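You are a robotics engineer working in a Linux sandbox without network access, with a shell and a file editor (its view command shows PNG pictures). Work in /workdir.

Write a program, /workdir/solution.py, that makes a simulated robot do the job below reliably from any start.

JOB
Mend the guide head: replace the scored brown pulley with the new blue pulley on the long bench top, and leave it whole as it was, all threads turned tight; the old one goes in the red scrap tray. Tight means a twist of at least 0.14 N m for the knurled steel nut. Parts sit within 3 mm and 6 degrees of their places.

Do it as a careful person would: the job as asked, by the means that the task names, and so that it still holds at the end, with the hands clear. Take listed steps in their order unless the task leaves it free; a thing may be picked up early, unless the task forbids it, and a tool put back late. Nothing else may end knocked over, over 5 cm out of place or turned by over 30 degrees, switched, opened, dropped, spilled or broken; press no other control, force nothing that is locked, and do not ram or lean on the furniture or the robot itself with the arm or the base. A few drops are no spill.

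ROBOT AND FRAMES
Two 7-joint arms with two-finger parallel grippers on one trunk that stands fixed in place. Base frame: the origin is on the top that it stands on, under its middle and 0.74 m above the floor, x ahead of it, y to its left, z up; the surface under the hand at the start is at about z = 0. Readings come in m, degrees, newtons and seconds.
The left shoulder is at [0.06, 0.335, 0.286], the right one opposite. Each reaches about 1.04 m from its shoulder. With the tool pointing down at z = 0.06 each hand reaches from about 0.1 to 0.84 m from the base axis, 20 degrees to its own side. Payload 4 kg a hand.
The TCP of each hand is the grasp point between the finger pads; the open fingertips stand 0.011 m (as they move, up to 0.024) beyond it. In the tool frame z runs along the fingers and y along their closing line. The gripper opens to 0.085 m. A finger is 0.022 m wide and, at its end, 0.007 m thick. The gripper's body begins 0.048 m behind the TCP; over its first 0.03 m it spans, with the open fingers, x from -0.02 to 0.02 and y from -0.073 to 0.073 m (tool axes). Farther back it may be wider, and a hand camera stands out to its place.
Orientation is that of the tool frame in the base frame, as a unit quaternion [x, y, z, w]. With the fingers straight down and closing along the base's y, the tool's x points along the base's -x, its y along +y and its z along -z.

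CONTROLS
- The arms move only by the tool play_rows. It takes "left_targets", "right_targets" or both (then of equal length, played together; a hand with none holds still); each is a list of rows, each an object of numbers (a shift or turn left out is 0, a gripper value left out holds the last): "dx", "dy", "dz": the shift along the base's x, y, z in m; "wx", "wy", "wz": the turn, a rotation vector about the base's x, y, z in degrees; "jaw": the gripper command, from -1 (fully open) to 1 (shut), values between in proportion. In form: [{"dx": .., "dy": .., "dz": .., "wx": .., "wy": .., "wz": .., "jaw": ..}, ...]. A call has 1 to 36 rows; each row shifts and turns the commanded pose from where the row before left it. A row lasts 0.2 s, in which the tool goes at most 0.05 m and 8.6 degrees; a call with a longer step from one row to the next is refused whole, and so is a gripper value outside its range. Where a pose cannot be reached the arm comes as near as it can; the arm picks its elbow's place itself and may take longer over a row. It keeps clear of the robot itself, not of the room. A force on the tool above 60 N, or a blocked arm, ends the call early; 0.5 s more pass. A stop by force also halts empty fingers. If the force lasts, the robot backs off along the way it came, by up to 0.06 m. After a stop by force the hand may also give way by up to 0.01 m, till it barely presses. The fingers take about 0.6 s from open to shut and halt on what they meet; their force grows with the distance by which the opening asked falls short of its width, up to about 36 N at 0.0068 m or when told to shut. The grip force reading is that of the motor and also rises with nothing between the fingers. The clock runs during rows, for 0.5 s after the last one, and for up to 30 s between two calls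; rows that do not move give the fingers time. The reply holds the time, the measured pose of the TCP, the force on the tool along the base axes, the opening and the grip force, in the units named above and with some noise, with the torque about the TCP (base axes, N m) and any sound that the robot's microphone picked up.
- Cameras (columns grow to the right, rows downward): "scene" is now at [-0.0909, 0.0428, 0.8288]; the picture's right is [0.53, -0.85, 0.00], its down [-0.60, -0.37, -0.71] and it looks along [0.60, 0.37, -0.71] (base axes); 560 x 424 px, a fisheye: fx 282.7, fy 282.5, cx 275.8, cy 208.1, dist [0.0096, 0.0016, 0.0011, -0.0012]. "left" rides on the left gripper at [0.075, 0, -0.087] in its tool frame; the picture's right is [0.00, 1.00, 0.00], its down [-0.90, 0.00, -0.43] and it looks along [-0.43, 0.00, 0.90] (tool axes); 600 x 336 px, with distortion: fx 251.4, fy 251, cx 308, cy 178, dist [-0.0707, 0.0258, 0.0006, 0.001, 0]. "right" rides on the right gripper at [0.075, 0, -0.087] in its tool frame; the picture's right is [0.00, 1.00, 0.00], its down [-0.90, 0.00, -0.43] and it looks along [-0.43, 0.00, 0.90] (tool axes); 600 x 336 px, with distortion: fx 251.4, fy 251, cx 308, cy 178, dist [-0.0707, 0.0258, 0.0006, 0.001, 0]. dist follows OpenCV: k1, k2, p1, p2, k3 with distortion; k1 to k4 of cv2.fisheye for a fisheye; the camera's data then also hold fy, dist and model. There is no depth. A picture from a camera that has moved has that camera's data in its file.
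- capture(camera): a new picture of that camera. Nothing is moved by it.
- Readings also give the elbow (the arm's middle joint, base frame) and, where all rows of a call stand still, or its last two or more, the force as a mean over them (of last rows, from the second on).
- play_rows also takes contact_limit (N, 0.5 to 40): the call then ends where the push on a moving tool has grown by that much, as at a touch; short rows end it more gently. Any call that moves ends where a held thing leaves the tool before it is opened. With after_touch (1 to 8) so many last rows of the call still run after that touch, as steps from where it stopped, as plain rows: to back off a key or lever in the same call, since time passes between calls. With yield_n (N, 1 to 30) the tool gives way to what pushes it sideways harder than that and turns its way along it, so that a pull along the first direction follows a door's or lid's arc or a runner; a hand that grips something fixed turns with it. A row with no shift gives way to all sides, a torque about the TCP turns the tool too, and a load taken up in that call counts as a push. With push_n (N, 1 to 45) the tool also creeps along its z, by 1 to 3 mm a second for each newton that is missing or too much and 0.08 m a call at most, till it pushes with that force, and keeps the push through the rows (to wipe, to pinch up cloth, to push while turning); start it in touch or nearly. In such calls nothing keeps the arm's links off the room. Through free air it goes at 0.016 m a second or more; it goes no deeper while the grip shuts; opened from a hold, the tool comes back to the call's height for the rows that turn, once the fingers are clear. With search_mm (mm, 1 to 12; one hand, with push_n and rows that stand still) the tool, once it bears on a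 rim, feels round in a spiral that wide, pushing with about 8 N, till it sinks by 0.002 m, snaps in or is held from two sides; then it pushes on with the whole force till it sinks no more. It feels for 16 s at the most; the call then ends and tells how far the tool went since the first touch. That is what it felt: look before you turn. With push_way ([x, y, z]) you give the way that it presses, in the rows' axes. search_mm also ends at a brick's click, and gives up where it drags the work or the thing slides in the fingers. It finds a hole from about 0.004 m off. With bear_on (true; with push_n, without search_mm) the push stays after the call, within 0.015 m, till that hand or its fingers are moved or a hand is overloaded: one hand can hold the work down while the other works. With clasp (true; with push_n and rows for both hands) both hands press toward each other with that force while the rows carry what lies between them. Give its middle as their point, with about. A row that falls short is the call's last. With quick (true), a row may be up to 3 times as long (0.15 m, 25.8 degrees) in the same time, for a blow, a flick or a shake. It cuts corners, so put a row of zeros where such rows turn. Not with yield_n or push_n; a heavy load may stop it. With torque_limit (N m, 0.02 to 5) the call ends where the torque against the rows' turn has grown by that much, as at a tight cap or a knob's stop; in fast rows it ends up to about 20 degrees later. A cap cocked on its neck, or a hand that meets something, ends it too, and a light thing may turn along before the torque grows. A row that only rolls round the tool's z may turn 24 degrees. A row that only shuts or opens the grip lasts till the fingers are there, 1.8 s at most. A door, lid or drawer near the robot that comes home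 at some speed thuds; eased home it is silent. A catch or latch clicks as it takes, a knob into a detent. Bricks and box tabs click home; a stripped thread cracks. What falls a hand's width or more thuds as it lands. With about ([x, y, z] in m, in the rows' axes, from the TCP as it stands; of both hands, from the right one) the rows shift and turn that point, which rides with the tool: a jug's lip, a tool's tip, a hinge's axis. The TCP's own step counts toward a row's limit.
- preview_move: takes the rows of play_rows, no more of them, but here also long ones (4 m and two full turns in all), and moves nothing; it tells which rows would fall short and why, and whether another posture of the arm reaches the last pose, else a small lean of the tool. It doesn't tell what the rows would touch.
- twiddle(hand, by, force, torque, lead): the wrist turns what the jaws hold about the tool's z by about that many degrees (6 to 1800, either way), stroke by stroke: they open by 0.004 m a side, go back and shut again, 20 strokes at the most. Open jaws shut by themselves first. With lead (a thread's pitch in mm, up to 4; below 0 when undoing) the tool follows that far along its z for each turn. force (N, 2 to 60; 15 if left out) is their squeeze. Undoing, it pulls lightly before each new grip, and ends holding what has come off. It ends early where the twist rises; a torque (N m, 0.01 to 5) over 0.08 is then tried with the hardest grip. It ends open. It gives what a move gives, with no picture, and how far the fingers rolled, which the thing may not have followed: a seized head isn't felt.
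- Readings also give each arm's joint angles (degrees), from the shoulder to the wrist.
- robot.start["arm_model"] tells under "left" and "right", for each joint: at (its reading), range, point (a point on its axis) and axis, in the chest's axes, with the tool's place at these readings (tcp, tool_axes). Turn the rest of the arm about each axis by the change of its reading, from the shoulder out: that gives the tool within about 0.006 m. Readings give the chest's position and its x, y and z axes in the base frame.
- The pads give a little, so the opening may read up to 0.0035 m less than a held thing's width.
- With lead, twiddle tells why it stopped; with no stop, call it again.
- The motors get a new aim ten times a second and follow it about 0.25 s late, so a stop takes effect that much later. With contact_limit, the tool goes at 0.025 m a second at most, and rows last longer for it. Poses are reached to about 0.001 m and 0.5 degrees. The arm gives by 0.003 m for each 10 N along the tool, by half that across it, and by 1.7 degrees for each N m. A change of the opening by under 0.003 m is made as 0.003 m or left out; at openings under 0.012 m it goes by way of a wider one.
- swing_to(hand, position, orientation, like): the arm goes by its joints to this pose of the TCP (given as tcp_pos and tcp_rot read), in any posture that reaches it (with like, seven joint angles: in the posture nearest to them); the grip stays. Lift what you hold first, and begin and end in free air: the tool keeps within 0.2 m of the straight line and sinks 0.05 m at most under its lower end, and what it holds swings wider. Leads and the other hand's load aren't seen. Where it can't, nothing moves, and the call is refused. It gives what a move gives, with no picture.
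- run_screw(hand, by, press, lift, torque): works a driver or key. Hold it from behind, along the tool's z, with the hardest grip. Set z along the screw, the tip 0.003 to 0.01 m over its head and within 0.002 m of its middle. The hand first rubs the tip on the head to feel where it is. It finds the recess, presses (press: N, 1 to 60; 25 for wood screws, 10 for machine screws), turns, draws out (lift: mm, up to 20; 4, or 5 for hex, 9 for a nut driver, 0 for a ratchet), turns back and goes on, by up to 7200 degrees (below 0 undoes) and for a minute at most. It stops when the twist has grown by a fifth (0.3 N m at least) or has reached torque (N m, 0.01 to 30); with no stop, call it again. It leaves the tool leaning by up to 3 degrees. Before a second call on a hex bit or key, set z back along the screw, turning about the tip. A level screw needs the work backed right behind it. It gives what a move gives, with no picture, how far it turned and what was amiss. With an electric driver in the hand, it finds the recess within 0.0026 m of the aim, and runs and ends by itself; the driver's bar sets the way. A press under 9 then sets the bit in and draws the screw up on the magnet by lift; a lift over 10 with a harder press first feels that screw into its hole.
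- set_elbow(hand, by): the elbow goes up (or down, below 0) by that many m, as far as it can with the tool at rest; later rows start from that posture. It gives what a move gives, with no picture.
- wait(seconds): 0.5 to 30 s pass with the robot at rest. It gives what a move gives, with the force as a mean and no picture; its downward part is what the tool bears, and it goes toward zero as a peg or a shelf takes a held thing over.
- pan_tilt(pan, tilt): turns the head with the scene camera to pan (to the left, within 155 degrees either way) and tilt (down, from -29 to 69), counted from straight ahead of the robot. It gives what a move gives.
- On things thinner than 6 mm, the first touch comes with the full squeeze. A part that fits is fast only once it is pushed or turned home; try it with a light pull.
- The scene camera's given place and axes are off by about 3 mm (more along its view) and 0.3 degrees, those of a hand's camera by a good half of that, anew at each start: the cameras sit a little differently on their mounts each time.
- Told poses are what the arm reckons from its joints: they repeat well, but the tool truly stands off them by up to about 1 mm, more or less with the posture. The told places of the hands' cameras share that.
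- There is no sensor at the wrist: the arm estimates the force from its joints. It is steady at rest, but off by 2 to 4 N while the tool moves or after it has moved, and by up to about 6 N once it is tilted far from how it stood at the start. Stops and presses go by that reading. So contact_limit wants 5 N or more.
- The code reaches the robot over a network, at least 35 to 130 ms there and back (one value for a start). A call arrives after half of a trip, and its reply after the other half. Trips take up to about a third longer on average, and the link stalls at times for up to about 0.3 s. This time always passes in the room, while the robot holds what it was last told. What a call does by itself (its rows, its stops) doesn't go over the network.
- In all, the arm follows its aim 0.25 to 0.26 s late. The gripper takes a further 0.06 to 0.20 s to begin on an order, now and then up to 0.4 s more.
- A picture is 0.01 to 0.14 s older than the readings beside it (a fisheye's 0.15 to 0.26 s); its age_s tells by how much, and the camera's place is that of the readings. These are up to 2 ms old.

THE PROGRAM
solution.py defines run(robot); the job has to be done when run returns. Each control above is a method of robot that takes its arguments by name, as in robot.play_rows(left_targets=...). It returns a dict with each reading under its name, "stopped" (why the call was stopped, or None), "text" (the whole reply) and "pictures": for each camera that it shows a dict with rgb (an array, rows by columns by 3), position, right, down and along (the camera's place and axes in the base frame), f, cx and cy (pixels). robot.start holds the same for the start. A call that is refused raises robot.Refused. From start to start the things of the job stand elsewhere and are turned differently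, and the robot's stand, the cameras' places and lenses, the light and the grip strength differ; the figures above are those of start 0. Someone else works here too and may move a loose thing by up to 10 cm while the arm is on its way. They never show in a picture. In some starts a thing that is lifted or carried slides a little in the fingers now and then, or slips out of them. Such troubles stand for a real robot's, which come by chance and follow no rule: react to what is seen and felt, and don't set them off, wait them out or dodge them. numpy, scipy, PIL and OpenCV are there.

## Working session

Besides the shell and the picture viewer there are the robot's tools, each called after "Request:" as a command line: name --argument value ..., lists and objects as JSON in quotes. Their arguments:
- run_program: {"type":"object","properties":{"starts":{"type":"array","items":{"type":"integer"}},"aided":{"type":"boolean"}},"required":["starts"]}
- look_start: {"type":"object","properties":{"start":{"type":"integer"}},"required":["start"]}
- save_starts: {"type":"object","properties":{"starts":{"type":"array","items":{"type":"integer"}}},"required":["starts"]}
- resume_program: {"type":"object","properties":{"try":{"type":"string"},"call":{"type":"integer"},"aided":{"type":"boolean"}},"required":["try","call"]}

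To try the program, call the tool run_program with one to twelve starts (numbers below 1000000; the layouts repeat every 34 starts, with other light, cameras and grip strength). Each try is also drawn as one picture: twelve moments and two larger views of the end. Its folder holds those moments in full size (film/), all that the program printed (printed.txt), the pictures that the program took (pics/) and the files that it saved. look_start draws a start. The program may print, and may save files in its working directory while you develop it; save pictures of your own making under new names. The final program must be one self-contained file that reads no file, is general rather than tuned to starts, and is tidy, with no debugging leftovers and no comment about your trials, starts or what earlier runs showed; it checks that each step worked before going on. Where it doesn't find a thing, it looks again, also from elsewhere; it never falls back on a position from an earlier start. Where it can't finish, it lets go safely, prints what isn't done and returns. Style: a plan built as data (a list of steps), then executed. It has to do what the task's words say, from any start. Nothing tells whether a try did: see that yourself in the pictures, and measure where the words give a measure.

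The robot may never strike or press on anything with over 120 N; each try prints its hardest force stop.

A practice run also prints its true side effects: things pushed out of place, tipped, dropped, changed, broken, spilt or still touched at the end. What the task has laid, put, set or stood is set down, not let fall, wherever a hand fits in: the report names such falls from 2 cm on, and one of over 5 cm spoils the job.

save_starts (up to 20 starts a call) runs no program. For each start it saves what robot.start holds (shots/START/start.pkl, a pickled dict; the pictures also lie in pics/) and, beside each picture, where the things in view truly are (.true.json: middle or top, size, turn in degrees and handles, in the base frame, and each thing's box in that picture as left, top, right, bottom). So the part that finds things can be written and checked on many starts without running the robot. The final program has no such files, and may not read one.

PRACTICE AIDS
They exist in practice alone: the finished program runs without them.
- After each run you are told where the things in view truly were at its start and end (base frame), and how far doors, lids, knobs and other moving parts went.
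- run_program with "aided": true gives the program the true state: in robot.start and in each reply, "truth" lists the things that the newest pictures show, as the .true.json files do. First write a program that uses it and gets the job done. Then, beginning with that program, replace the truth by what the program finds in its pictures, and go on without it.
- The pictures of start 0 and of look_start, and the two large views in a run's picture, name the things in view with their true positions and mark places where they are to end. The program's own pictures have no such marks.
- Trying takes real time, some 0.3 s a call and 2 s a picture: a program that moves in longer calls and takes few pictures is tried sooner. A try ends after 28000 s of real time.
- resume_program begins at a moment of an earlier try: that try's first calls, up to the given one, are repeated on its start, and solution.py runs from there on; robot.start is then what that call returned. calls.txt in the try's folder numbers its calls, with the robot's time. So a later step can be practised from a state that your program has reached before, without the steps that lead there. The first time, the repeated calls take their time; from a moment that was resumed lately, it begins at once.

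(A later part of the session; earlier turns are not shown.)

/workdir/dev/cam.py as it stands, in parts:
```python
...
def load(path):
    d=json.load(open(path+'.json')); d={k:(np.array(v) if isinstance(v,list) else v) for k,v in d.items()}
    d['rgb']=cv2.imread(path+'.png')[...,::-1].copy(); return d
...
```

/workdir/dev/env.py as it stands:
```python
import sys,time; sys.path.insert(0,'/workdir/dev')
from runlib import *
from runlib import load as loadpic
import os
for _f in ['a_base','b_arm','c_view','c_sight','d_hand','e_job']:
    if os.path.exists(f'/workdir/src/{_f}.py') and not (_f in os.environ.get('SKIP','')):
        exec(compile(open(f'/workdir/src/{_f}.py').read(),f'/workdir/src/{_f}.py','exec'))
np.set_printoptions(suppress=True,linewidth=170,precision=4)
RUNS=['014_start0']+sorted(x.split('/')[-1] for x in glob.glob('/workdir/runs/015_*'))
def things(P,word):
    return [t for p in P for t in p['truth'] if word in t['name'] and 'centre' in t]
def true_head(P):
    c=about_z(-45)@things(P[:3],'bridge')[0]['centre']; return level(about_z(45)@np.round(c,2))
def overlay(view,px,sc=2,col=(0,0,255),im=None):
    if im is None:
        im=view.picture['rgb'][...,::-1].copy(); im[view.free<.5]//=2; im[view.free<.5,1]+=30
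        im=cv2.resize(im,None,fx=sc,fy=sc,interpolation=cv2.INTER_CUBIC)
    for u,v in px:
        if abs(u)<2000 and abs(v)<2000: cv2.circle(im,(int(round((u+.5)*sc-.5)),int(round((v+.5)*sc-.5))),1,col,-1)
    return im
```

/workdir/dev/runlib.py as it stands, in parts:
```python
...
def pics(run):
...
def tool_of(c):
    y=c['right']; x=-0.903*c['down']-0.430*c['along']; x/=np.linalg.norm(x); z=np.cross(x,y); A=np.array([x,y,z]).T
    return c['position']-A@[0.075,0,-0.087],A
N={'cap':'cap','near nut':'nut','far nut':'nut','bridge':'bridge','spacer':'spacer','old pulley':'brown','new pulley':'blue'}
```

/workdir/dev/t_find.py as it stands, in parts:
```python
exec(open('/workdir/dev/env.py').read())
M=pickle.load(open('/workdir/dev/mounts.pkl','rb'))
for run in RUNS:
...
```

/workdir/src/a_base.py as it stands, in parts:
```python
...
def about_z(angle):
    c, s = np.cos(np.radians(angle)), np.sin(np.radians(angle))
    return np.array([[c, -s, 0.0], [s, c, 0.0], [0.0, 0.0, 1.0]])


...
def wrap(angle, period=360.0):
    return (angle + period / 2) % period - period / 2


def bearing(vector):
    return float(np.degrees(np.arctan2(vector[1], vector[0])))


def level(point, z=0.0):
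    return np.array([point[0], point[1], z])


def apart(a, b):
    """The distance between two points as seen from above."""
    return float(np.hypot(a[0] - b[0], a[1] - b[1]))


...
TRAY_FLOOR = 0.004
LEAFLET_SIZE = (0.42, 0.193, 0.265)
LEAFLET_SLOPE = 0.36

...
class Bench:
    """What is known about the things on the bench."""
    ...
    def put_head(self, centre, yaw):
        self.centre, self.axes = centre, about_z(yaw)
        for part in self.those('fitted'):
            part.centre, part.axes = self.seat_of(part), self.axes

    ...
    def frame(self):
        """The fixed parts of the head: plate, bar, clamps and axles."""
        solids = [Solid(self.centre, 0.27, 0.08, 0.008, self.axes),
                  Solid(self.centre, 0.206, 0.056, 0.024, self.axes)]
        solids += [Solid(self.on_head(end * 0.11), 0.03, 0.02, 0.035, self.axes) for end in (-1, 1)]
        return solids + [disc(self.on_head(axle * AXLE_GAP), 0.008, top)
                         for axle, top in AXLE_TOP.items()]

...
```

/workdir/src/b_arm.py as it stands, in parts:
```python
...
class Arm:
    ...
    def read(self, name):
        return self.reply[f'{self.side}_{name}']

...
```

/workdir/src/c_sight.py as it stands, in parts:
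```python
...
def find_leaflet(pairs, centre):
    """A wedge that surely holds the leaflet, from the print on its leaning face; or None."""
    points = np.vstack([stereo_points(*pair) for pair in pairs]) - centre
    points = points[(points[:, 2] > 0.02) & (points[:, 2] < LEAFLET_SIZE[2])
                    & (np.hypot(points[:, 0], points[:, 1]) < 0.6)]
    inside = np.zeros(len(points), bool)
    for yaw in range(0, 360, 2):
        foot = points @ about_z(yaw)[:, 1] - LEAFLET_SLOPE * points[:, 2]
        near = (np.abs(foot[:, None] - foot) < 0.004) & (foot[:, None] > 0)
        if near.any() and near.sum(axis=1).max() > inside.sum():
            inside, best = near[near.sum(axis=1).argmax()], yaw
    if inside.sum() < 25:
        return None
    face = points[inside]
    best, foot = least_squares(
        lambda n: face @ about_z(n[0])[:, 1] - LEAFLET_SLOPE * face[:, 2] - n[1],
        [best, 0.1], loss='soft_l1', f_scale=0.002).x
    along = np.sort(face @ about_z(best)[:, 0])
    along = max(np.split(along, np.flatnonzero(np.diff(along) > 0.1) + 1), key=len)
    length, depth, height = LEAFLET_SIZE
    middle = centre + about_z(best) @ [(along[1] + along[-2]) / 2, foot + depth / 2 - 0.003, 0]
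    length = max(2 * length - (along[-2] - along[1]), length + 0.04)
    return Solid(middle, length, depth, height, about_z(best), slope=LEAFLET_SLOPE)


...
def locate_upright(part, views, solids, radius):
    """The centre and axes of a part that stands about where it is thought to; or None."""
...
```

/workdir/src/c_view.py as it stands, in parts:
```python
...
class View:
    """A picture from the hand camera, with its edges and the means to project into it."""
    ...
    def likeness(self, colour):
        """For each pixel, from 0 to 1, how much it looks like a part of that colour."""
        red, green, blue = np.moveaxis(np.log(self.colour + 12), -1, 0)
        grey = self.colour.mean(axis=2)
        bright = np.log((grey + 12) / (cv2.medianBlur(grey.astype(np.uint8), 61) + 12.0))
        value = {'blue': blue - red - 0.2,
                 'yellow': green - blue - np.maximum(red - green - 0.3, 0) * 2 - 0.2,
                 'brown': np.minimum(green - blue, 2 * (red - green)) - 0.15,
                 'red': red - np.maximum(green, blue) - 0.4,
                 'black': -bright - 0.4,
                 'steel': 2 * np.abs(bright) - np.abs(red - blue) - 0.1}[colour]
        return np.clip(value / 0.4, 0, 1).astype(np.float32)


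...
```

View /workdir/dev/g.png

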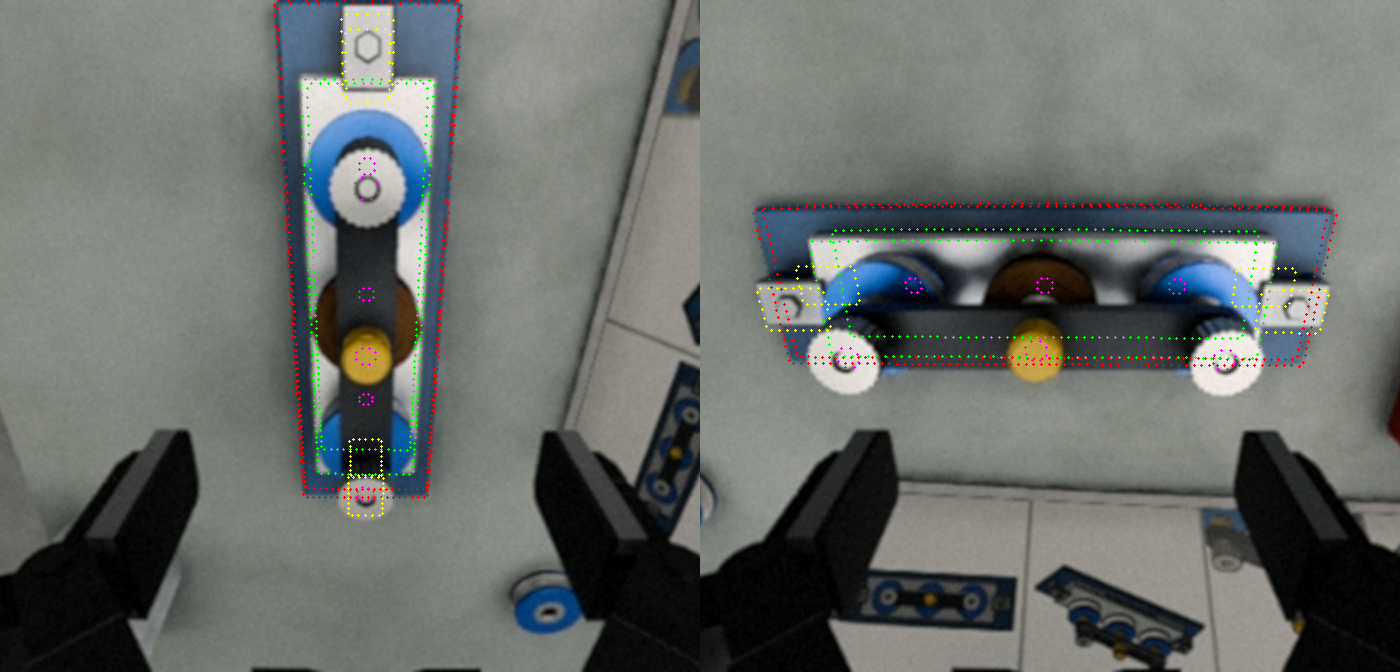

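```bash
cd /workdir; python3 - <<'E'
s=open('src/a_base.py').read()
s=s.replace("LEAFLET_SIZE = (0.42, 0.193, 0.265)\nLEAFLET_SLOPE = 0.36","LEAFLET_SIZE = (0.42, 0.31, 0.268)     # a wedge on its leaning face\nLEAFLET_SLOPE = 0.577")
s=s.replace("0.03, 0.02, 0.035, self.axes)","0.03, 0.02, 0.039, self.axes)")
open('src/a_base.py','w').write(s)
s=open('src/c_sight.py').read()
s=s.replace("foot + depth / 2 - 0.003, 0]","foot + depth / 2, 0]")
open('src/c_sight.py','w').write(s)
s=open('src/c_view.py').read()
s=s.replace("red - np.maximum(green, blue) - 0.4","red - np.maximum(green, blue) - 0.25")
open('src/c_view.py','w').write(s)
E
SKIP=d_hand python3 dev/t_find.py | cut -d'|' -f2,3
cat > dev/t_up.py <<'E'
exec(open('/workdir/dev/env.py').read())
M=pickle.load(open('/workdir/dev/mounts.pkl','rb'))
from collections import defaultdict
R=defaultdict(list); rng=np.random.default_rng(0); ims=[]
for run in RUNS:
    P=pics(run); x=M[run]; mount=x[3:]; c0=true_head(P); off=level(x)-c0
    for p in P:
        if ':' not in p['tag']: continue
        t,n=p['tag'].split(':')
        if t not in('hover','parked','low') or p['state'][n][0]!='loose': continue
        b=Bench(); b.put_head(level(x),x[2]); part=b.parts[n]
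        T=min([q for q in p['truth'] if N[n] in q['name'] and 'centre' in q],key=lambda q:apart(q['centre'],p['state'][n][1]))
        part.centre=level(T['centre'],part.kind.height/2)+level(rng.uniform(-.003,.003,2)); part.axes=about_z(T['yaw']+2); part.state='loose'
        v=View(loadpic(p['file']),round(part.kind.width+(0.012 if t=='parked' else .016),3),mount)
        c,a,share=locate_upright(part,[v],[],0.006)
        ax=tool_of(v.picture)[1]; e=about_z(-bearing(ax[:,1])+90)@level(c-T['centre']-off)*1e3
        R[n.split()[-1],t].append([*e[:2],share,wrap(bearing(a[:,0])-T['yaw'],180) if part.kind.oblong else 0])
        if np.hypot(*e[:2])>1.5 or share<.55: print(run,p['n'],p['tag'],e.round(1),share)
for k,r in sorted(R.items()):
    r=np.array(r); print(k,len(r),'mean',r.mean(0).round(2),'sd',r.std(0).round(2),'min share',r[:,2].min().round(2))
E
SKIP=d_hand python3 dev/t_up.py
```

```text
 leaf along -82 across -52.5 yaw -0.2 len 0.62 0.0s | tray [-1.7  0.5] 0 0.5s 
 leaf along -73 across -49.2 yaw 2.5 len 0.65 0.0s | tray [-1.7  0.5] 0 0.4s 
 leaf along -70 across -48.8 yaw 1.0 len 0.63 0.0s | tray [-2.   0.8] 0 0.4s 
 leaf along -0 across -57.2 yaw -1.8 len 0.46 0.0s | tray [-1.7  0.5] 0 0.5s 
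 leaf along -1 across -54.2 yaw 0.6 len 0.46 0.0s | tray [-1.7  0.2] 0 0.5s 
 leaf along -0 across -54.3 yaw 1.0 len 0.46 0.0s | tray [1.  0.8] 0 0.4s 
 leaf along 33 across -54.1 yaw 0.9 len 0.56 0.0s | tray [1.3 0.5] 0 0.4s 
 leaf along -53 across -53.8 yaw -0.9 len 0.64 0.0s | tray [-0.2 -1. ] 0 0.5s 
 leaf along -66 across -61.9 yaw -3.0 len 0.63 0.0s | tray [-2.3 -0.7] 0 0.5s 
 leaf along -78 across -52.3 yaw 1.0 len 0.61 0.0s | tray [1.3 0.2] 0 0.4s 
 tray [0.7 0.8] 0 0.4s | pulley rank [0] of 3 0.1s
 leaf along -98 across -53.6 yaw -0.3 len 0.64 0.0s | tray [ 0.3 -0.5] 0 0.4s 
 leaf along 73 across -55.4 yaw -0.6 len 0.60 0.0s | tray [0.7 0.8] 0 0.5s 
015_start2 35 parked:cap [-1.4  1.1  0. ] 0.9166666666666666
015_start2 174 hover:new pulley [-1.2  1.   0. ] 0.8260869565217391
015_start2 176 low:new pulley [-1.4  0.9  0. ] 0.8043478260869565
015_start2 187 parked:new pulley [-1.7 -0.1  0. ] 0.9456521739130435
015_start2 235 parked:new pulley [-1.1 -1.1  0. ] 0.9456521739130435
015_start21 175 hover:new pulley [-1.6 -0.7  0. ] 0.8478260869565217
015_start21 177 low:new pulley [-2.2 -0.5  0. ] 0.8369565217391305
015_start27 176 low:new pulley [-2.9 -1.5  0. ] 0.8723404255319149
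015_start27 182 hover:new pulley [-1.5 -1.   0. ] 0.9120879120879121
015_start27 185 hover:new pulley [-1.8 -0.6  0. ] 0.9021739130434783
015_start27 187 low:new pulley [-2.  -0.7  0. ] 0.8478260869565217
015_start27 198 parked:new pulley [-1.9 -0.4  0. ] 0.9239130434782609
015_start33 35 parked:cap [-1.7 -0.3  0. ] 1.0
015_start33 176 low:new pulley [-1.5  0.   0. ] 0.8478260869565217
015_start9 401 low:cap [-1.7 -1.   0. ] 0.9583333333333334
('bridge', 'hover') 6 mean [ 0.11 -0.27  1.   -0.08] sd [0.39 0.39 0.   0.22] min share 1.0
('bridge', 'low') 6 mean [ 0.11 -0.28  1.   -0.09] sd [0.43 0.36 0.   0.19] min share 1.0
('bridge', 'parked') 13 mean [ 0.11 -0.17  0.99 -0.08] sd [0.44 0.46 0.01 0.2 ] min share 0.96
('cap', 'hover') 4 mean [-0.77 -0.29  0.94  0.  ] sd [0.31 0.22 0.05 0.  ] min share 0.88
('cap', 'low') 4 mean [-1.   -0.53  0.96  0.  ] sd [0.43 0.3  0.03 0.  ] min share 0.92
('cap', 'parked') 13 mean [-0.93  0.23  0.9   0.  ] sd [0.47 0.41 0.08 0.  ] min share 0.71
('nut', 'hover') 11 mean [-0.11 -0.14  1.    0.  ] sd [0.44 0.26 0.   0.  ] min share 1.0
('nut', 'low') 11 mean [-0.12 -0.04  1.    0.  ] sd [0.42 0.29 0.   0.  ] min share 1.0
('nut', 'parked') 26 mean [-0.12  0.06  1.    0.  ] sd [0.3  0.34 0.   0.  ] min share 1.0
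('pulley', 'hover') 37 mean [-0.7  -0.02  0.94  0.  ] sd [0.49 0.46 0.04 0.  ] min share 0.82
('pulley', 'low') 36 mean [-0.81  0.07  0.89  0.  ] sd [0.69 0.54 0.06 0.  ] min share 0.76
('pulley', 'parked') 22 mean [-0.76 -0.05  0.94  0.  ] sd [0.54 0.48 0.03 0.  ] min share 0.89
('spacer', 'hover') 7 mean [-0.15  0.02  0.99  0.  ] sd [0.3  0.22 0.04 0.  ] min share 0.9
('spacer', 'low') 7 mean [-0.22  0.16  0.99  0.  ] sd [0.25 0.33 0.01 0.  ] min share 0.98
('spacer', 'parked') 13 mean [-0.2  0.   1.   0. ] sd [0.45 0.27 0.01 0.  ] min share 0.96
```

```bash
cd /workdir; ls; ls src dev runs; wc -l src/*; cat src/a_base.py
```

```text
dev
pics
runs
shots
solution.py
src
start0
dev:
build.sh
cam.py
env.py
g.png
g2.png
grid.py
lib0.py
m1.png
m2.png
m3.png
mont.py
mounts.pkl
runlib.py
summ.py
t_cal.py
t_find.py
t_frame.py
t_leaf.py
t_up.py

runs:
003_start0
004_start0
005_start0
006_start0
007_start0
008_start0
009_start0
010_start0
011_start0
012_start10
012_start12
012_start15
012_start18
012_start21
012_start27
012_start33
012_start4
012_start5
012_start7
012_start8
012_start9
013_start21
014_start0
015_start1
015_start10
015_start12
015_start15
015_start18
015_start2
015_start21
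015_start24
015_start27
015_start33
015_start5
015_start9

src:
a_base.py
b_arm.py
c_sight.py
c_truth.py
c_view.py
d_hand.py
e_job_aided.py
z_debug.py
  249 src/a_base.py
  174 src/b_arm.py
  197 src/c_sight.py
   39 src/c_truth.py
  198 src/c_view.py
  140 src/d_hand.py
  313 src/e_job_aided.py
   62 src/z_debug.py
 1372 total
"""Mend the guide head: swap its scored pulley for the new one and build it up again.

The left arm does the work and measures with its own camera; the right arm only stands
clear. Lengths are in metres and angles in degrees, in the robot's base frame.
"""
from dataclasses import dataclass, field, replace
from functools import lru_cache
from itertools import islice, product

import cv2
import numpy as np
from scipy.optimize import least_squares
from scipy.spatial.transform import Rotation

UP = np.array([0.0, 0.0, 1.0])


class Trouble(Exception):
    """A step did not come out as it should."""


# ------------------------------------------------------------------------------ geometry

def about_z(angle):
    c, s = np.cos(np.radians(angle)), np.sin(np.radians(angle))
    return np.array([[c, -s, 0.0], [s, c, 0.0], [0.0, 0.0, 1.0]])


def about_y(angle):
    c, s = np.cos(np.radians(angle)), np.sin(np.radians(angle))
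    return np.array([[c, 0.0, s], [0.0, 1.0, 0.0], [-s, 0.0, c]])


def wrap(angle, period=360.0):
    return (angle + period / 2) % period - period / 2


def bearing(vector):
    return float(np.degrees(np.arctan2(vector[1], vector[0])))


def level(point, z=0.0):
    return np.array([point[0], point[1], z])


def apart(a, b):
    """The distance between two points as seen from above."""
    return float(np.hypot(a[0] - b[0], a[1] - b[1]))


def unit(vectors):
    return vectors / (np.linalg.norm(vectors, axis=-1, keepdims=True) + 1e-12)


@dataclass(frozen=True, eq=False)
class Solid:
    """A prism with rounded corners; `foot` is the middle of its underside."""
    foot: np.ndarray
    length: float
    width: float
    height: float
    axes: np.ndarray = field(default_factory=lambda: np.eye(3))
    corner: float = 0.0
    slope: float = 0.0      # how far its long sides lean in, per unit of height

    def distance(self, points):
        q = (points - self.foot) @ self.axes
        x = np.abs(q[..., 0]) - self.length / 2 + self.corner
        y = np.abs(q[..., 1]) - self.width / 2 + self.corner + self.slope * q[..., 2]
        y = y / np.hypot(1.0, self.slope)
        side = np.hypot(np.maximum(x, 0), np.maximum(y, 0)) + np.minimum(np.maximum(x, y), 0)
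        side = side - self.corner
        cover = np.abs(q[..., 2] - self.height / 2) - self.height / 2
        return (np.hypot(np.maximum(side, 0), np.maximum(cover, 0))
                + np.minimum(np.maximum(side, cover), 0))

    def outline(self, spacing):
        """Points round its underside, and the outward normals there."""
        a, b = self.length / 2 - self.corner, self.width / 2 - self.corner
        points, normals = [], []
        for quarter, (x, y) in enumerate([(a, b), (-a, b), (-a, -b), (a, -b)]):
            turn = about_z(90 * quarter)
            count = int(np.ceil(self.corner * np.pi / 2 / spacing))
            for k in range(count):
                normals.append(turn @ about_z(90 * (k + 0.5) / count)[:, 0])
                points.append([x, y, 0] + self.corner * normals[-1])
            side = 2 * (b if quarter % 2 else a)
            count = int(round(side / spacing))
            for k in range(count):
                normals.append(turn[:, 1])
                points.append([x, y, 0] + turn @ [-side * (k + 0.5) / count, self.corner, 0])
        return self.foot + np.array(points) @ self.axes.T, np.array(normals) @ self.axes.T

    def rims(self, spacing):
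        """Points round its underside and round its top."""
        lower = self.outline(spacing)[0]
        return np.vstack([lower, lower + self.height * self.axes[:, 2]])

    def moved(self, shift, axes):
        return replace(self, foot=shift + axes @ self.foot, axes=axes @ self.axes)


def disc(foot, diameter, height):
    return Solid(np.asarray(foot, float), diameter, diameter, height, corner=diameter / 2)


def distances(solids, points, within=0.05):
    """How far each point is from the nearest solid, told exactly up to `within`."""
    least = np.full(points.shape[:-1], within)
    flat = points.reshape(-1, 3)
    low, high = flat.min(axis=0), flat.max(axis=0)
    for solid in solids:
        reach = np.linalg.norm([solid.length / 2, solid.width / 2, solid.height]) + within
        if np.linalg.norm(solid.foot - np.clip(solid.foot, low, high)) < reach:
            least = np.minimum(least, solid.distance(points))
    return least


# ------------------------------------------------------------------ the head and its parts

@dataclass(frozen=True, eq=False)
class Kind:
    """The shape of a part, about its own middle, and how it is fitted and held."""
    length: float
    width: float
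    height: float
    colour: str
    seat: float             # height of its underside when it is fitted
    toe: float              # how far above its underside the fingertips hold it
    upper: tuple = ()       # circles on its upper face, as (offset along it, diameter)
    lower: tuple = ()       # circles on its lower face
    collar: tuple = ()      # diameter and height of a narrower foot

    @property
    def reversible(self):
        return self.upper == self.lower and not self.collar

    @property
    def oblong(self):
        return self.length > self.width

    @property
    def tiers(self):
        foot, step = -UP * self.height / 2, self.collar[1] if self.collar else 0.0
        body = Solid(foot + step * UP, self.length, self.width, self.height - step,
                     corner=self.width / 2)
        return [body] + ([disc(foot, *self.collar)] if self.collar else [])


AXLE_GAP = 0.066
AXLE_TOP = {-1: 0.084, 0: 0.0775, 1: 0.084}
HUB = ((0.0, 0.022), (0.0, 0.0105))
HOLES = tuple((axle * AXLE_GAP, 0.0095) for axle in AXLE_TOP)
PULLEY = Kind(0.050, 0.050, 0.018, 'blue', 0.030, 0.003, HUB, HUB)
SCORED = replace(PULLEY, colour='brown')
SPACER = Kind(0.018, 0.018, 0.012, 'yellow', 0.048, 0.0015, ((0.0, 0.0115),), ((0.0, 0.0115),))
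BRIDGE = Kind(0.164, 0.024, 0.009, 'black', 0.060, 0.0015, HOLES, HOLES)
NUT = Kind(0.0245, 0.0245, 0.018, 'steel', 0.069, 0.005, ((0.0, 0.0074),), ((0.0, 0.0074),),
           (0.015, 0.0055))
CAP = Kind(0.0185, 0.0185, 0.015, 'yellow', 0.069, 0.003, (), ((0.0, 0.009),))
PITCH = 0.00125
THREAD_TURNS = 6.0
TRAY_SIZE = (0.13, 0.10, 0.035)
TRAY_FLOOR = 0.004
LEAFLET_SIZE = (0.42, 0.31, 0.268)     # a wedge on its leaning face
LEAFLET_SLOPE = 0.577


@dataclass(eq=False)
class Part:
    name: str
    kind: Kind
    axle: int                   # -1 near, 0 middle, 1 far
    state: str = 'fitted'       # or 'loose', 'held', 'lost', 'scrapped'
    centre: np.ndarray = None
    axes: np.ndarray = field(default_factory=lambda: np.eye(3))

    @property
    def solids(self):
        return [tier.moved(self.centre, self.axes) for tier in self.kind.tiers]

    @property
    def tilt(self):
        return float(np.degrees(np.arccos(np.clip(self.axes[2, 2], -1, 1))))


class Bench:
    """What is known about the things on the bench."""

    def __init__(self):
        self.centre, self.axes = None, None     # of the head; its x runs to the far end
        self.tray = None
        self.leaflet = None
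        self.parts = {part.name: part for part in [
            Part('near pulley', PULLEY, -1), Part('far pulley', PULLEY, 1),
            Part('old pulley', SCORED, 0), Part('new pulley', PULLEY, 0, 'lost'),
            Part('near spacer', SPACER, -1), Part('far spacer', SPACER, 1),
            Part('spacer', SPACER, 0), Part('bridge', BRIDGE, 0),
            Part('near nut', NUT, -1), Part('far nut', NUT, 1), Part('cap', CAP, 0)]}

    @property
    def yaw(self):
        return bearing(self.axes[:, 0])

    def on_head(self, along, across=0.0, z=0.0):
        return self.centre + self.axes @ [along, across, z]

    def seat_of(self, part):
        """Where the middle of a part belongs."""
        return self.on_head(part.axle * AXLE_GAP, z=part.kind.seat + part.kind.height / 2)

    def put_head(self, centre, yaw):
        self.centre, self.axes = centre, about_z(yaw)
        for part in self.those('fitted'):
            part.centre, part.axes = self.seat_of(part), self.axes

    def those(self, *states):
        return [part for part in self.parts.values() if part.state in states]

    def frame(self):
        """The fixed parts of the head: plate, bar, clamps and axles."""
        solids = [Solid(self.centre, 0.27, 0.08, 0.008, self.axes),
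                  Solid(self.centre, 0.206, 0.056, 0.024, self.axes)]
        solids += [Solid(self.on_head(end * 0.11), 0.03, 0.02, 0.039, self.axes) for end in (-1, 1)]
        return solids + [disc(self.on_head(axle * AXLE_GAP), 0.008, top)
                         for axle, top in AXLE_TOP.items()]

    def tray_walls(self):
        length, width, height = TRAY_SIZE
        walls = [wall for side in (-0.5, 0.5) for wall in (
            Solid(np.array([side * length, 0, 0]), 0.005, width, height),
            Solid(np.array([0, side * width, 0]), length, 0.005, height))]
        return [wall.moved(self.tray.foot, self.tray.axes) for wall in walls]

    def surroundings(self, but=None):
        """Everything that stands about the head."""
        solids = [COLUMN, TRUNK] + ([self.leaflet] if self.leaflet else [])
        solids += self.tray_walls() if self.tray else []
        return solids + [solid for part in self.those('loose', 'scrapped') if part is not but
                         for solid in part.solids]

    def head(self, but=None):
        if self.centre is None:
            return []
        return self.frame() + [solid for part in self.those('fitted') if part is not but
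                               for solid in part.solids]

    def everything(self, but=None):
        return self.surroundings(but) + self.head(but)
```

```bash
cd /workdir; cat src/b_arm.py; cat src/c_view.py
```

```text
# ------------------------------------------------------------------------------- the arm

SHOULDER = np.array([0.06, 0.335, 0.286])
COLUMN = disc([0.06, 0.332, 0.0], 0.094, 0.36)
TRUNK = disc([0.0, 0.0, 0.0], 0.11, 0.8)
TOOL_LENGTH = 0.3095
FULL_OPENING = 0.085
LENS = np.array([0.075, 0.0, -0.087])       # the hand camera's place in the tool frame
GAZE = np.array([-0.428, 0.0, 0.904])


@dataclass(frozen=True, eq=False)
class Pose:
    """A pose of the tool: pointing down, leant about its closing line, turned by yaw.

    Yaw is not wrapped, so it also tells how far the wrist is wound.
    """
    at: np.ndarray
    yaw: float
    lean: float = 0.0

    @property
    def axes(self):
        c, s = np.cos(np.radians(self.lean)), np.sin(np.radians(self.lean))
        return about_z(self.yaw) @ np.array([[-c, 0, -s], [0, 1, 0], [s, 0, -c]])

    def shifted(self, by):
        return replace(self, at=self.at + by)

    def raised(self, by):
        return self.shifted(by * UP)

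    def turned(self, by, pivot):
        return Pose(pivot + about_z(by) @ (self.at - pivot), self.yaw + by, self.lean)

    @property
    def winding(self):
        """About what the last joint reads in this pose."""
        return bearing(self.wrist - SHOULDER) - 180 - self.yaw

    @property
    def wrist(self):
        return self.at - TOOL_LENGTH * self.axes[:, 2]

    def in_reach(self, winding=150):
        span = self.wrist - SHOULDER
        return (0.254 < np.linalg.norm(span) < 0.71 and np.hypot(*span[:2]) > 0.12
                and abs(self.winding) < winding and TRUNK.distance(self.wrist) > 0.07)


def fingertip(opening):
    """How far the fingertips stand beyond the TCP."""
    return float(np.interp(opening, [0.025, 0.05, 0.065, 0.085], [0.024, 0.021, 0.0175, 0.011]))


@lru_cache(maxsize=None)
def hand_points(opening):
    """Points on the skin of the gripper and its cameras, in the tool frame."""
    tip, inner = fingertip(opening), opening / 2
    outer = max(inner + 0.033, 0.06)
    boxes = [((-0.011, 0.011), (inner, inner + 0.007), (tip, tip)),
             ((-0.011, 0.011), (inner, inner + 0.013), (tip - 0.036, tip - 0.012)),
             ((-0.02, 0.02), (inner + 0.01, inner + 0.033), (tip - 0.036, tip - 0.036)),
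             ((-0.02, 0.02), (outer, outer), (-0.085, -0.035)),
             ((-0.02, 0.02), (0.0, outer), (-0.048, -0.048)),
             ((0.04, 0.1), (0.0, 0.022), (-0.078, -0.078)),
             ((0.1, 0.1), (0.0, 0.022), (-0.12, -0.09)),
             ((0.09, 0.09), (0.0, 0.046), (-0.175, -0.135))]
    half = [point for box in boxes for point in product(
        *(np.linspace(low, high, int(np.ceil((high - low) / 0.0125)) + 1) for low, high in box))]
    half += [(0.048 * np.cos(a), 0.048 * np.sin(a), -back)
             for a in np.radians(range(0, 181, 30)) for back in np.arange(0.078, 0.32, 0.03)]
    return np.vstack([half, np.array(half) * [1, -1, 1]])


def between(start, goal, bulge=0.0):
    """Poses a row apart from start to goal, on an arc round the shoulder."""
    a, b = start.at - SHOULDER, goal.at - SHOULDER
    count = int(np.ceil(max(1, (np.linalg.norm(b - a) * 1.2 + 2 * abs(bulge)) / 0.03,
                            np.hypot(goal.yaw - start.yaw, goal.lean - start.lean) / 8)))
    poses = []
    for t in np.arange(1, count + 1) / count:
        radius = (1 - t) * np.hypot(*a[:2]) + t * np.hypot(*b[:2]) + bulge * np.sin(np.pi * t)
        at = about_z(bearing(a) + t * wrap(bearing(b) - bearing(a))) @ [radius, 0, 0]
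        poses.append(Pose(SHOULDER + level(at, (1 - t) * a[2] + t * b[2]),
                          (1 - t) * start.yaw + t * goal.yaw, (1 - t) * start.lean + t * goal.lean))
    return poses


def line(start, goal, step):
    count = int(np.ceil(max(1, np.linalg.norm(goal.at - start.at) / step,
                            np.hypot(goal.yaw - start.yaw, goal.lean - start.lean) / 8)))
    return [Pose((1 - t) * start.at + t * goal.at, (1 - t) * start.yaw + t * goal.yaw,
                 (1 - t) * start.lean + t * goal.lean) for t in np.arange(1, count + 1) / count]


class Arm:
    """Turns lists of poses into rows and keeps track of the commanded pose."""

    def __init__(self, robot, side):
        self.robot, self.side, self.reply = robot, side, robot.start
        self.pose = Pose(self.at, 0.0)
        self.pose = replace(self.pose, yaw=self.pose.winding - self.read('joint angles')[6])
        self.resume()

    def read(self, name):
        return self.reply[f'{self.side}_{name}']

    @property
    def at(self):
        return np.array(self.read('tcp_pos'))

    @property
    def opening(self):
        return self.read('width')

    @property
    def axes(self):
        return Rotation.from_quat(self.read('tcp_rot')).as_matrix()

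    def resume(self):
        """Go on from the measured pose."""
        self.aim, self.aim_axes = self.at, self.axes
        yaw = self.pose.yaw + wrap(bearing(self.axes[:, 1]) - 90 - self.pose.yaw)
        self.pose = Pose(self.at, yaw, np.degrees(np.arcsin(self.axes[2, 0])))

    def rows_for(self, poses):
        rows, aim, axes = [], self.aim, self.aim_axes
        for pose in poses:
            shift = np.round(pose.at - aim, 4)
            turn = np.round(Rotation.from_matrix(pose.axes @ axes.T).as_rotvec(degrees=True), 1)
            aim, axes = aim + shift, Rotation.from_rotvec(turn, degrees=True).as_matrix() @ axes
            rows.append(dict(zip(('dx', 'dy', 'dz', 'wx', 'wy', 'wz'), map(float, [*shift, *turn]))))
        return rows, aim, axes

    def can_follow(self, poses):
        rows = self.rows_for(poses[::-int(np.ceil(len(poses) / 36))][::-1])[0]
        try:
            reply = self.robot.preview_move(**{f'{self.side}_targets': rows})
        except self.robot.Refused:
            return False
        return 'fall short' not in reply['text']

    def play(self, poses, opening=None, **options):
        """Set the jaws, then play one row for each pose; returns why it stopped early."""
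        for first in range(0, max(len(poses), 1), 35):
            batch = poses[first:first + 35]
            rows, aim, axes = self.rows_for(batch)
            if opening is not None and first == 0:
                rows.insert(0, {'jaw': 1 - 2 * min(opening, FULL_OPENING) / FULL_OPENING})
            self.reply = self.robot.play_rows(**{f'{self.side}_targets': rows}, **options)
            passed = [self.pose] + batch
            self.aim, self.aim_axes, self.pose = aim, axes, passed[-1]
            if self.reply['stopped'] or 'push_n' in options:
                self.pose = min(passed, key=lambda pose: np.linalg.norm(pose.axes - self.axes))
                self.resume()
                return self.reply['stopped']
        return None

    def settle(self):
        """In free air, take half of the remaining error into the reckoned aim."""
        error = Rotation.from_matrix(self.axes @ self.aim_axes.T).as_rotvec()
        if np.linalg.norm(self.at - self.aim) < 0.003 and np.linalg.norm(error) < 0.03:
            self.aim = (self.aim + self.at) / 2
            self.aim_axes = Rotation.from_rotvec(error / 2).as_matrix() @ self.aim_axes

    def move(self, goal, step=0.03, **options):
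        return self.play(line(self.pose, goal, step), **options)

    def set_jaws(self, opening):
        self.play([], opening)
        return self.opening


# ------------------------------------------------------------------------------- pictures

class View:
    """A picture from the hand camera, with its edges and the means to project into it."""

    def __init__(self, picture, opening, mount):
        self.picture, self.mount = picture, mount
        self.colour = cv2.GaussianBlur(picture['rgb'].astype(np.float32), (0, 0), 0.8)
        light = cv2.GaussianBlur(self.colour.mean(axis=2), (0, 0), 3)[..., None] + 25
        gx, gy = (cv2.Sobel(self.colour, -1, *d) / (8 * light) for d in ((1, 0), (0, 1)))
        self.edges = np.dstack([(a * b).mean(axis=2) for a, b in ((gx, gx), (gx, gy), (gy, gy))])
        self.free = np.zeros(light.shape[:2], np.float32)
        self.free[3:-3, 3:-3] = 1
        self.mask_fingers(opening)

    def mask_fingers(self, opening):
        """Strike out the pixels that show the gripper itself."""
        skin = hand_points(opening)
        skin = skin[(skin[:, 0] < 0.03) & (skin[:, 2] > -0.06) & (np.abs(skin[:, 1]) >= opening / 2)]
        lens_axes = np.array([[0, 1, 0], np.cross(GAZE, [0, 1, 0]), GAZE])
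        for side in (-1, 1):
            finger = self.through_lens((skin[skin[:, 1] * side > 0] - LENS) @ lens_axes.T)
            hull = cv2.convexHull(finger.astype(np.int32))
            cv2.fillConvexPoly(self.free, hull, 0)
            cv2.polylines(self.free, [hull], True, 0, 12)

    @property
    def camera(self):
        """Place and axes of the camera, corrected by what is known of its mount."""
        told = np.array([self.picture[axis] for axis in ('right', 'down', 'along')], float)
        turn = Rotation.from_rotvec(self.mount[3:], degrees=True).as_matrix()
        return np.array(self.picture['position']) + self.mount[:3] @ told, turn @ told

    def through_lens(self, seen):
        p = self.picture
        k1, k2, p1, p2, k3 = p['dist']
        depth = np.maximum(seen[..., 2], 0.005)
        x, y = seen[..., 0] / depth, seen[..., 1] / depth
        r2 = np.minimum(x * x + y * y, 2.5)
        scale = 1 + r2 * (k1 + r2 * (k2 + r2 * k3))
        x, y = (x * scale + 2 * p1 * x * y + p2 * (r2 + 2 * x * x),
                y * scale + 2 * p2 * x * y + p1 * (r2 + 2 * y * y))
        return np.stack([p['f'] * x + p['cx'], p['fy'] * y + p['cy']], axis=-1)

    def pixels(self, points):
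        place, axes = self.camera
        return self.through_lens((points - place) @ axes.T)

    def rays(self, pixels):
        p = self.picture
        matrix = np.array([[p['f'], 0, p['cx']], [0, p['fy'], p['cy']], [0, 0, 1]])
        flat = cv2.undistortPoints(pixels.reshape(-1, 1, 2), matrix, np.array(p['dist'], float))
        return unit(np.column_stack([flat[:, 0], np.ones(len(flat))]) @ self.camera[1])

    def sees(self, points, solids):
        """Which of the points are in the picture with none of the solids before them."""
        seen = sample(self.free, self.pixels(points)) > 0.9
        toward = unit(self.camera[0] - points[seen])[:, None]
        steps = np.r_[0.0015, 0.004:0.1:0.007, 0.11:0.26:0.03][:, None]
        if seen.any():
            line_of_sight = points[seen][:, None] + steps * toward
            seen[seen] = distances(solids, line_of_sight, 0.0).min(axis=1) > -0.0004
        return seen

    def edge_strength(self, pixels, normals):
        """How strong the edges are that run across these normals."""
        xx, xy, yy = np.moveaxis(sample(self.edges, pixels), -1, 0)
        nx, ny = normals[..., 0], normals[..., 1]
        across = np.maximum(xx * nx * nx + 2 * xy * nx * ny + yy * ny * ny, 0)
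        return np.maximum(np.sqrt(across) - np.sqrt(np.maximum(xx + yy - across, 0)), 0)

    def likeness(self, colour):
        """For each pixel, from 0 to 1, how much it looks like a part of that colour."""
        red, green, blue = np.moveaxis(np.log(self.colour + 12), -1, 0)
        grey = self.colour.mean(axis=2)
        bright = np.log((grey + 12) / (cv2.medianBlur(grey.astype(np.uint8), 61) + 12.0))
        value = {'blue': blue - red - 0.2,
                 'yellow': green - blue - np.maximum(red - green - 0.3, 0) * 2 - 0.2,
                 'brown': np.minimum(green - blue, 2 * (red - green)) - 0.15,
                 'red': red - np.maximum(green, blue) - 0.25,
                 'black': -bright - 0.4,
                 'steel': 2 * np.abs(bright) - np.abs(red - blue) - 0.1}[colour]
        return np.clip(value / 0.4, 0, 1).astype(np.float32)


def sample(image, pixels):
    flat = pixels.reshape(-1, 2).astype(np.float32)
    padded = np.vstack([flat, np.zeros((1024 - len(flat) % 1024, 2), np.float32)])
    values = cv2.remap(image, padded.reshape(-1, 1024, 2), None, cv2.INTER_LINEAR)
    return values.reshape(len(padded), -1)[:len(flat)].reshape(pixels.shape[:-1] + image.shape[2:])


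class Drawing:
    """The lines of a thing that can show in a picture, as points in its own frame.

    Each point has the direction of its line and the normals of the two faces that meet
    there. A crease shows if either faces the camera, a round wall where only one does.
    """

    def __init__(self, parts, tops_only):
        self.solids, rows = [], []
        for kind, centre in parts:
            spacing, black = 0.0025 if kind.length < 0.03 else 0.005, kind.colour == 'black'
            tiers = [tier.moved(centre, np.eye(3)) for tier in kind.tiers]
            self.solids += tiers
            for tier in tiers:
                for point, normal in zip(*tier.outline(spacing)):
                    run, rise = np.cross(UP, normal), UP * tier.height
                    rows.append((point + rise, run, UP, normal, not black))
                    if black or not tops_only:
                        rows.append((point, run, -UP, normal, not black))
                    if not (kind.oblong or tops_only):
                        half = run * spacing / tier.width
                        rows += [(point + rise * share, UP, normal - half, normal + half, False)
                                 for share in (0.2, 0.5, 0.8)]
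            for face, circles in ((UP, kind.upper), (-UP, kind.lower)):
                for offset, diameter in () if black else circles:
                    circle = disc(centre + face * kind.height / 2 + [offset, 0, 0], diameter, 0)
                    rows += [(point, np.cross(UP, normal), face, face, True)
                             for point, normal in zip(*circle.outline(0.0018))]
        self.points, self.runs, self.first, self.second, self.crease = map(np.array, zip(*rows))

    def showing(self, view, centre, axes):
        """Which points the thing itself lets the camera see."""
        toward = unit((view.camera[0] - centre) @ axes - self.points)
        first, second = (self.first * toward).sum(axis=1), (self.second * toward).sum(axis=1)
        shows = np.where(self.crease, np.maximum(first, second) > 0.1, first * second < 0)
        if len(self.solids) > 1:
            steps = np.r_[0.0015, 0.004:0.08:0.005][:, None]
            line_of_sight = self.points[shows][:, None] + steps * toward[shows][:, None]
            shows[shows] = distances(self.solids, line_of_sight, 0.0).min(axis=1) > -0.0004
        return shows

    def lines(self, view, centre, axes, others=None):
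        """The points that show, in its own frame, and their lines' normals in the picture."""
        shows = self.showing(view, centre, axes)
        if others is not None:
            shows[shows] = view.sees(centre + self.points[shows] @ axes.T, others)
        placed = centre + self.points[shows] @ axes.T
        run = view.pixels(placed + 0.001 * self.runs[shows] @ axes.T) - view.pixels(placed)
        return self.points[shows], unit(run[:, ::-1] * [1, -1])

    def match(self, views, centres, axes, others=None):
        """For each centre, the summed evidence of the pictures' edges for this drawing."""
        total = np.zeros(len(centres))
        for view in views:
            points, normals = self.lines(view, centres.mean(axis=0), axes, others)
            pixels = view.pixels(centres[:, None] + points @ axes.T)
            strength = view.edge_strength(pixels, normals)
            total += (sample(view.free, pixels) * (strength / (strength + 0.02) - 0.4)).sum(axis=1)
        return total


@lru_cache(maxsize=None)
def drawing_of(kind, tops_only=False):
    return Drawing([(kind, np.zeros(3))], tops_only)


def nearest_edges(view, pixels, normals, reach):
    """The edge pixel that is met along each normal, and how far it can be trusted."""
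    steps = np.arange(-reach, reach + 0.1, 0.5)
    strength = view.edge_strength(pixels[:, None] + steps[:, None] * normals[:, None], normals[:, None])
    peaks = np.zeros_like(strength)
    before, middle, after = strength[:, :-2], strength[:, 1:-1], strength[:, 2:]
    peaks[:, 1:-1] = middle * ((middle >= before) & (middle > after))
    best = np.clip((peaks * np.exp(-(steps / reach) ** 2)).argmax(axis=1), 1, len(steps) - 2)
    rows = np.arange(len(best))
    a, b, c = (strength[rows, best + k] for k in (-1, 0, 1))
    offset = steps[best] + 0.5 * np.clip((a - c) / (2 * (a - 2 * b + c) - 1e-9), -0.5, 0.5)
    return pixels + offset[:, None] * normals, peaks[rows, best] / (peaks[rows, best] + 0.04)


def fit(drawing, views, place, start, spread, others=(), reaches=(3, 2, 2), slides=None):
    """Adjust the numbers that `place` turns into a centre and axes till the drawing lies
    on the pictures' edges. Returns them and the share of its points that found an edge."""
    numbers = np.array(start, float)
    for reach in reaches:
        centre, axes = place(numbers)
        found = []
        for view, slide in zip(views, slides or [0] * len(views)):
            points, normals = drawing.lines(view, centre, axes, others)
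            pixels = view.pixels(centre + points @ axes.T) + slide
            found.append((view, points, normals, *nearest_edges(view, pixels, normals, reach)))
        slides = None

        def misses(numbers):
            centre, axes = place(numbers)
            return np.concatenate(
                [((view.pixels(centre + points @ axes.T) - edge) * normals).sum(axis=1) * trust
                 for view, points, normals, edge, trust in found] + [(numbers - start) / spread])

        numbers = least_squares(misses, numbers, loss='soft_l1', f_scale=0.3, x_scale=spread,
                                max_nfev=12).x
    trust = np.concatenate([item[-1] for item in found])
    good = (trust > 0.25) & (np.abs(misses(numbers)[:len(trust)]) < trust)
    return numbers, good.sum() / max(len(trust), 20)
```

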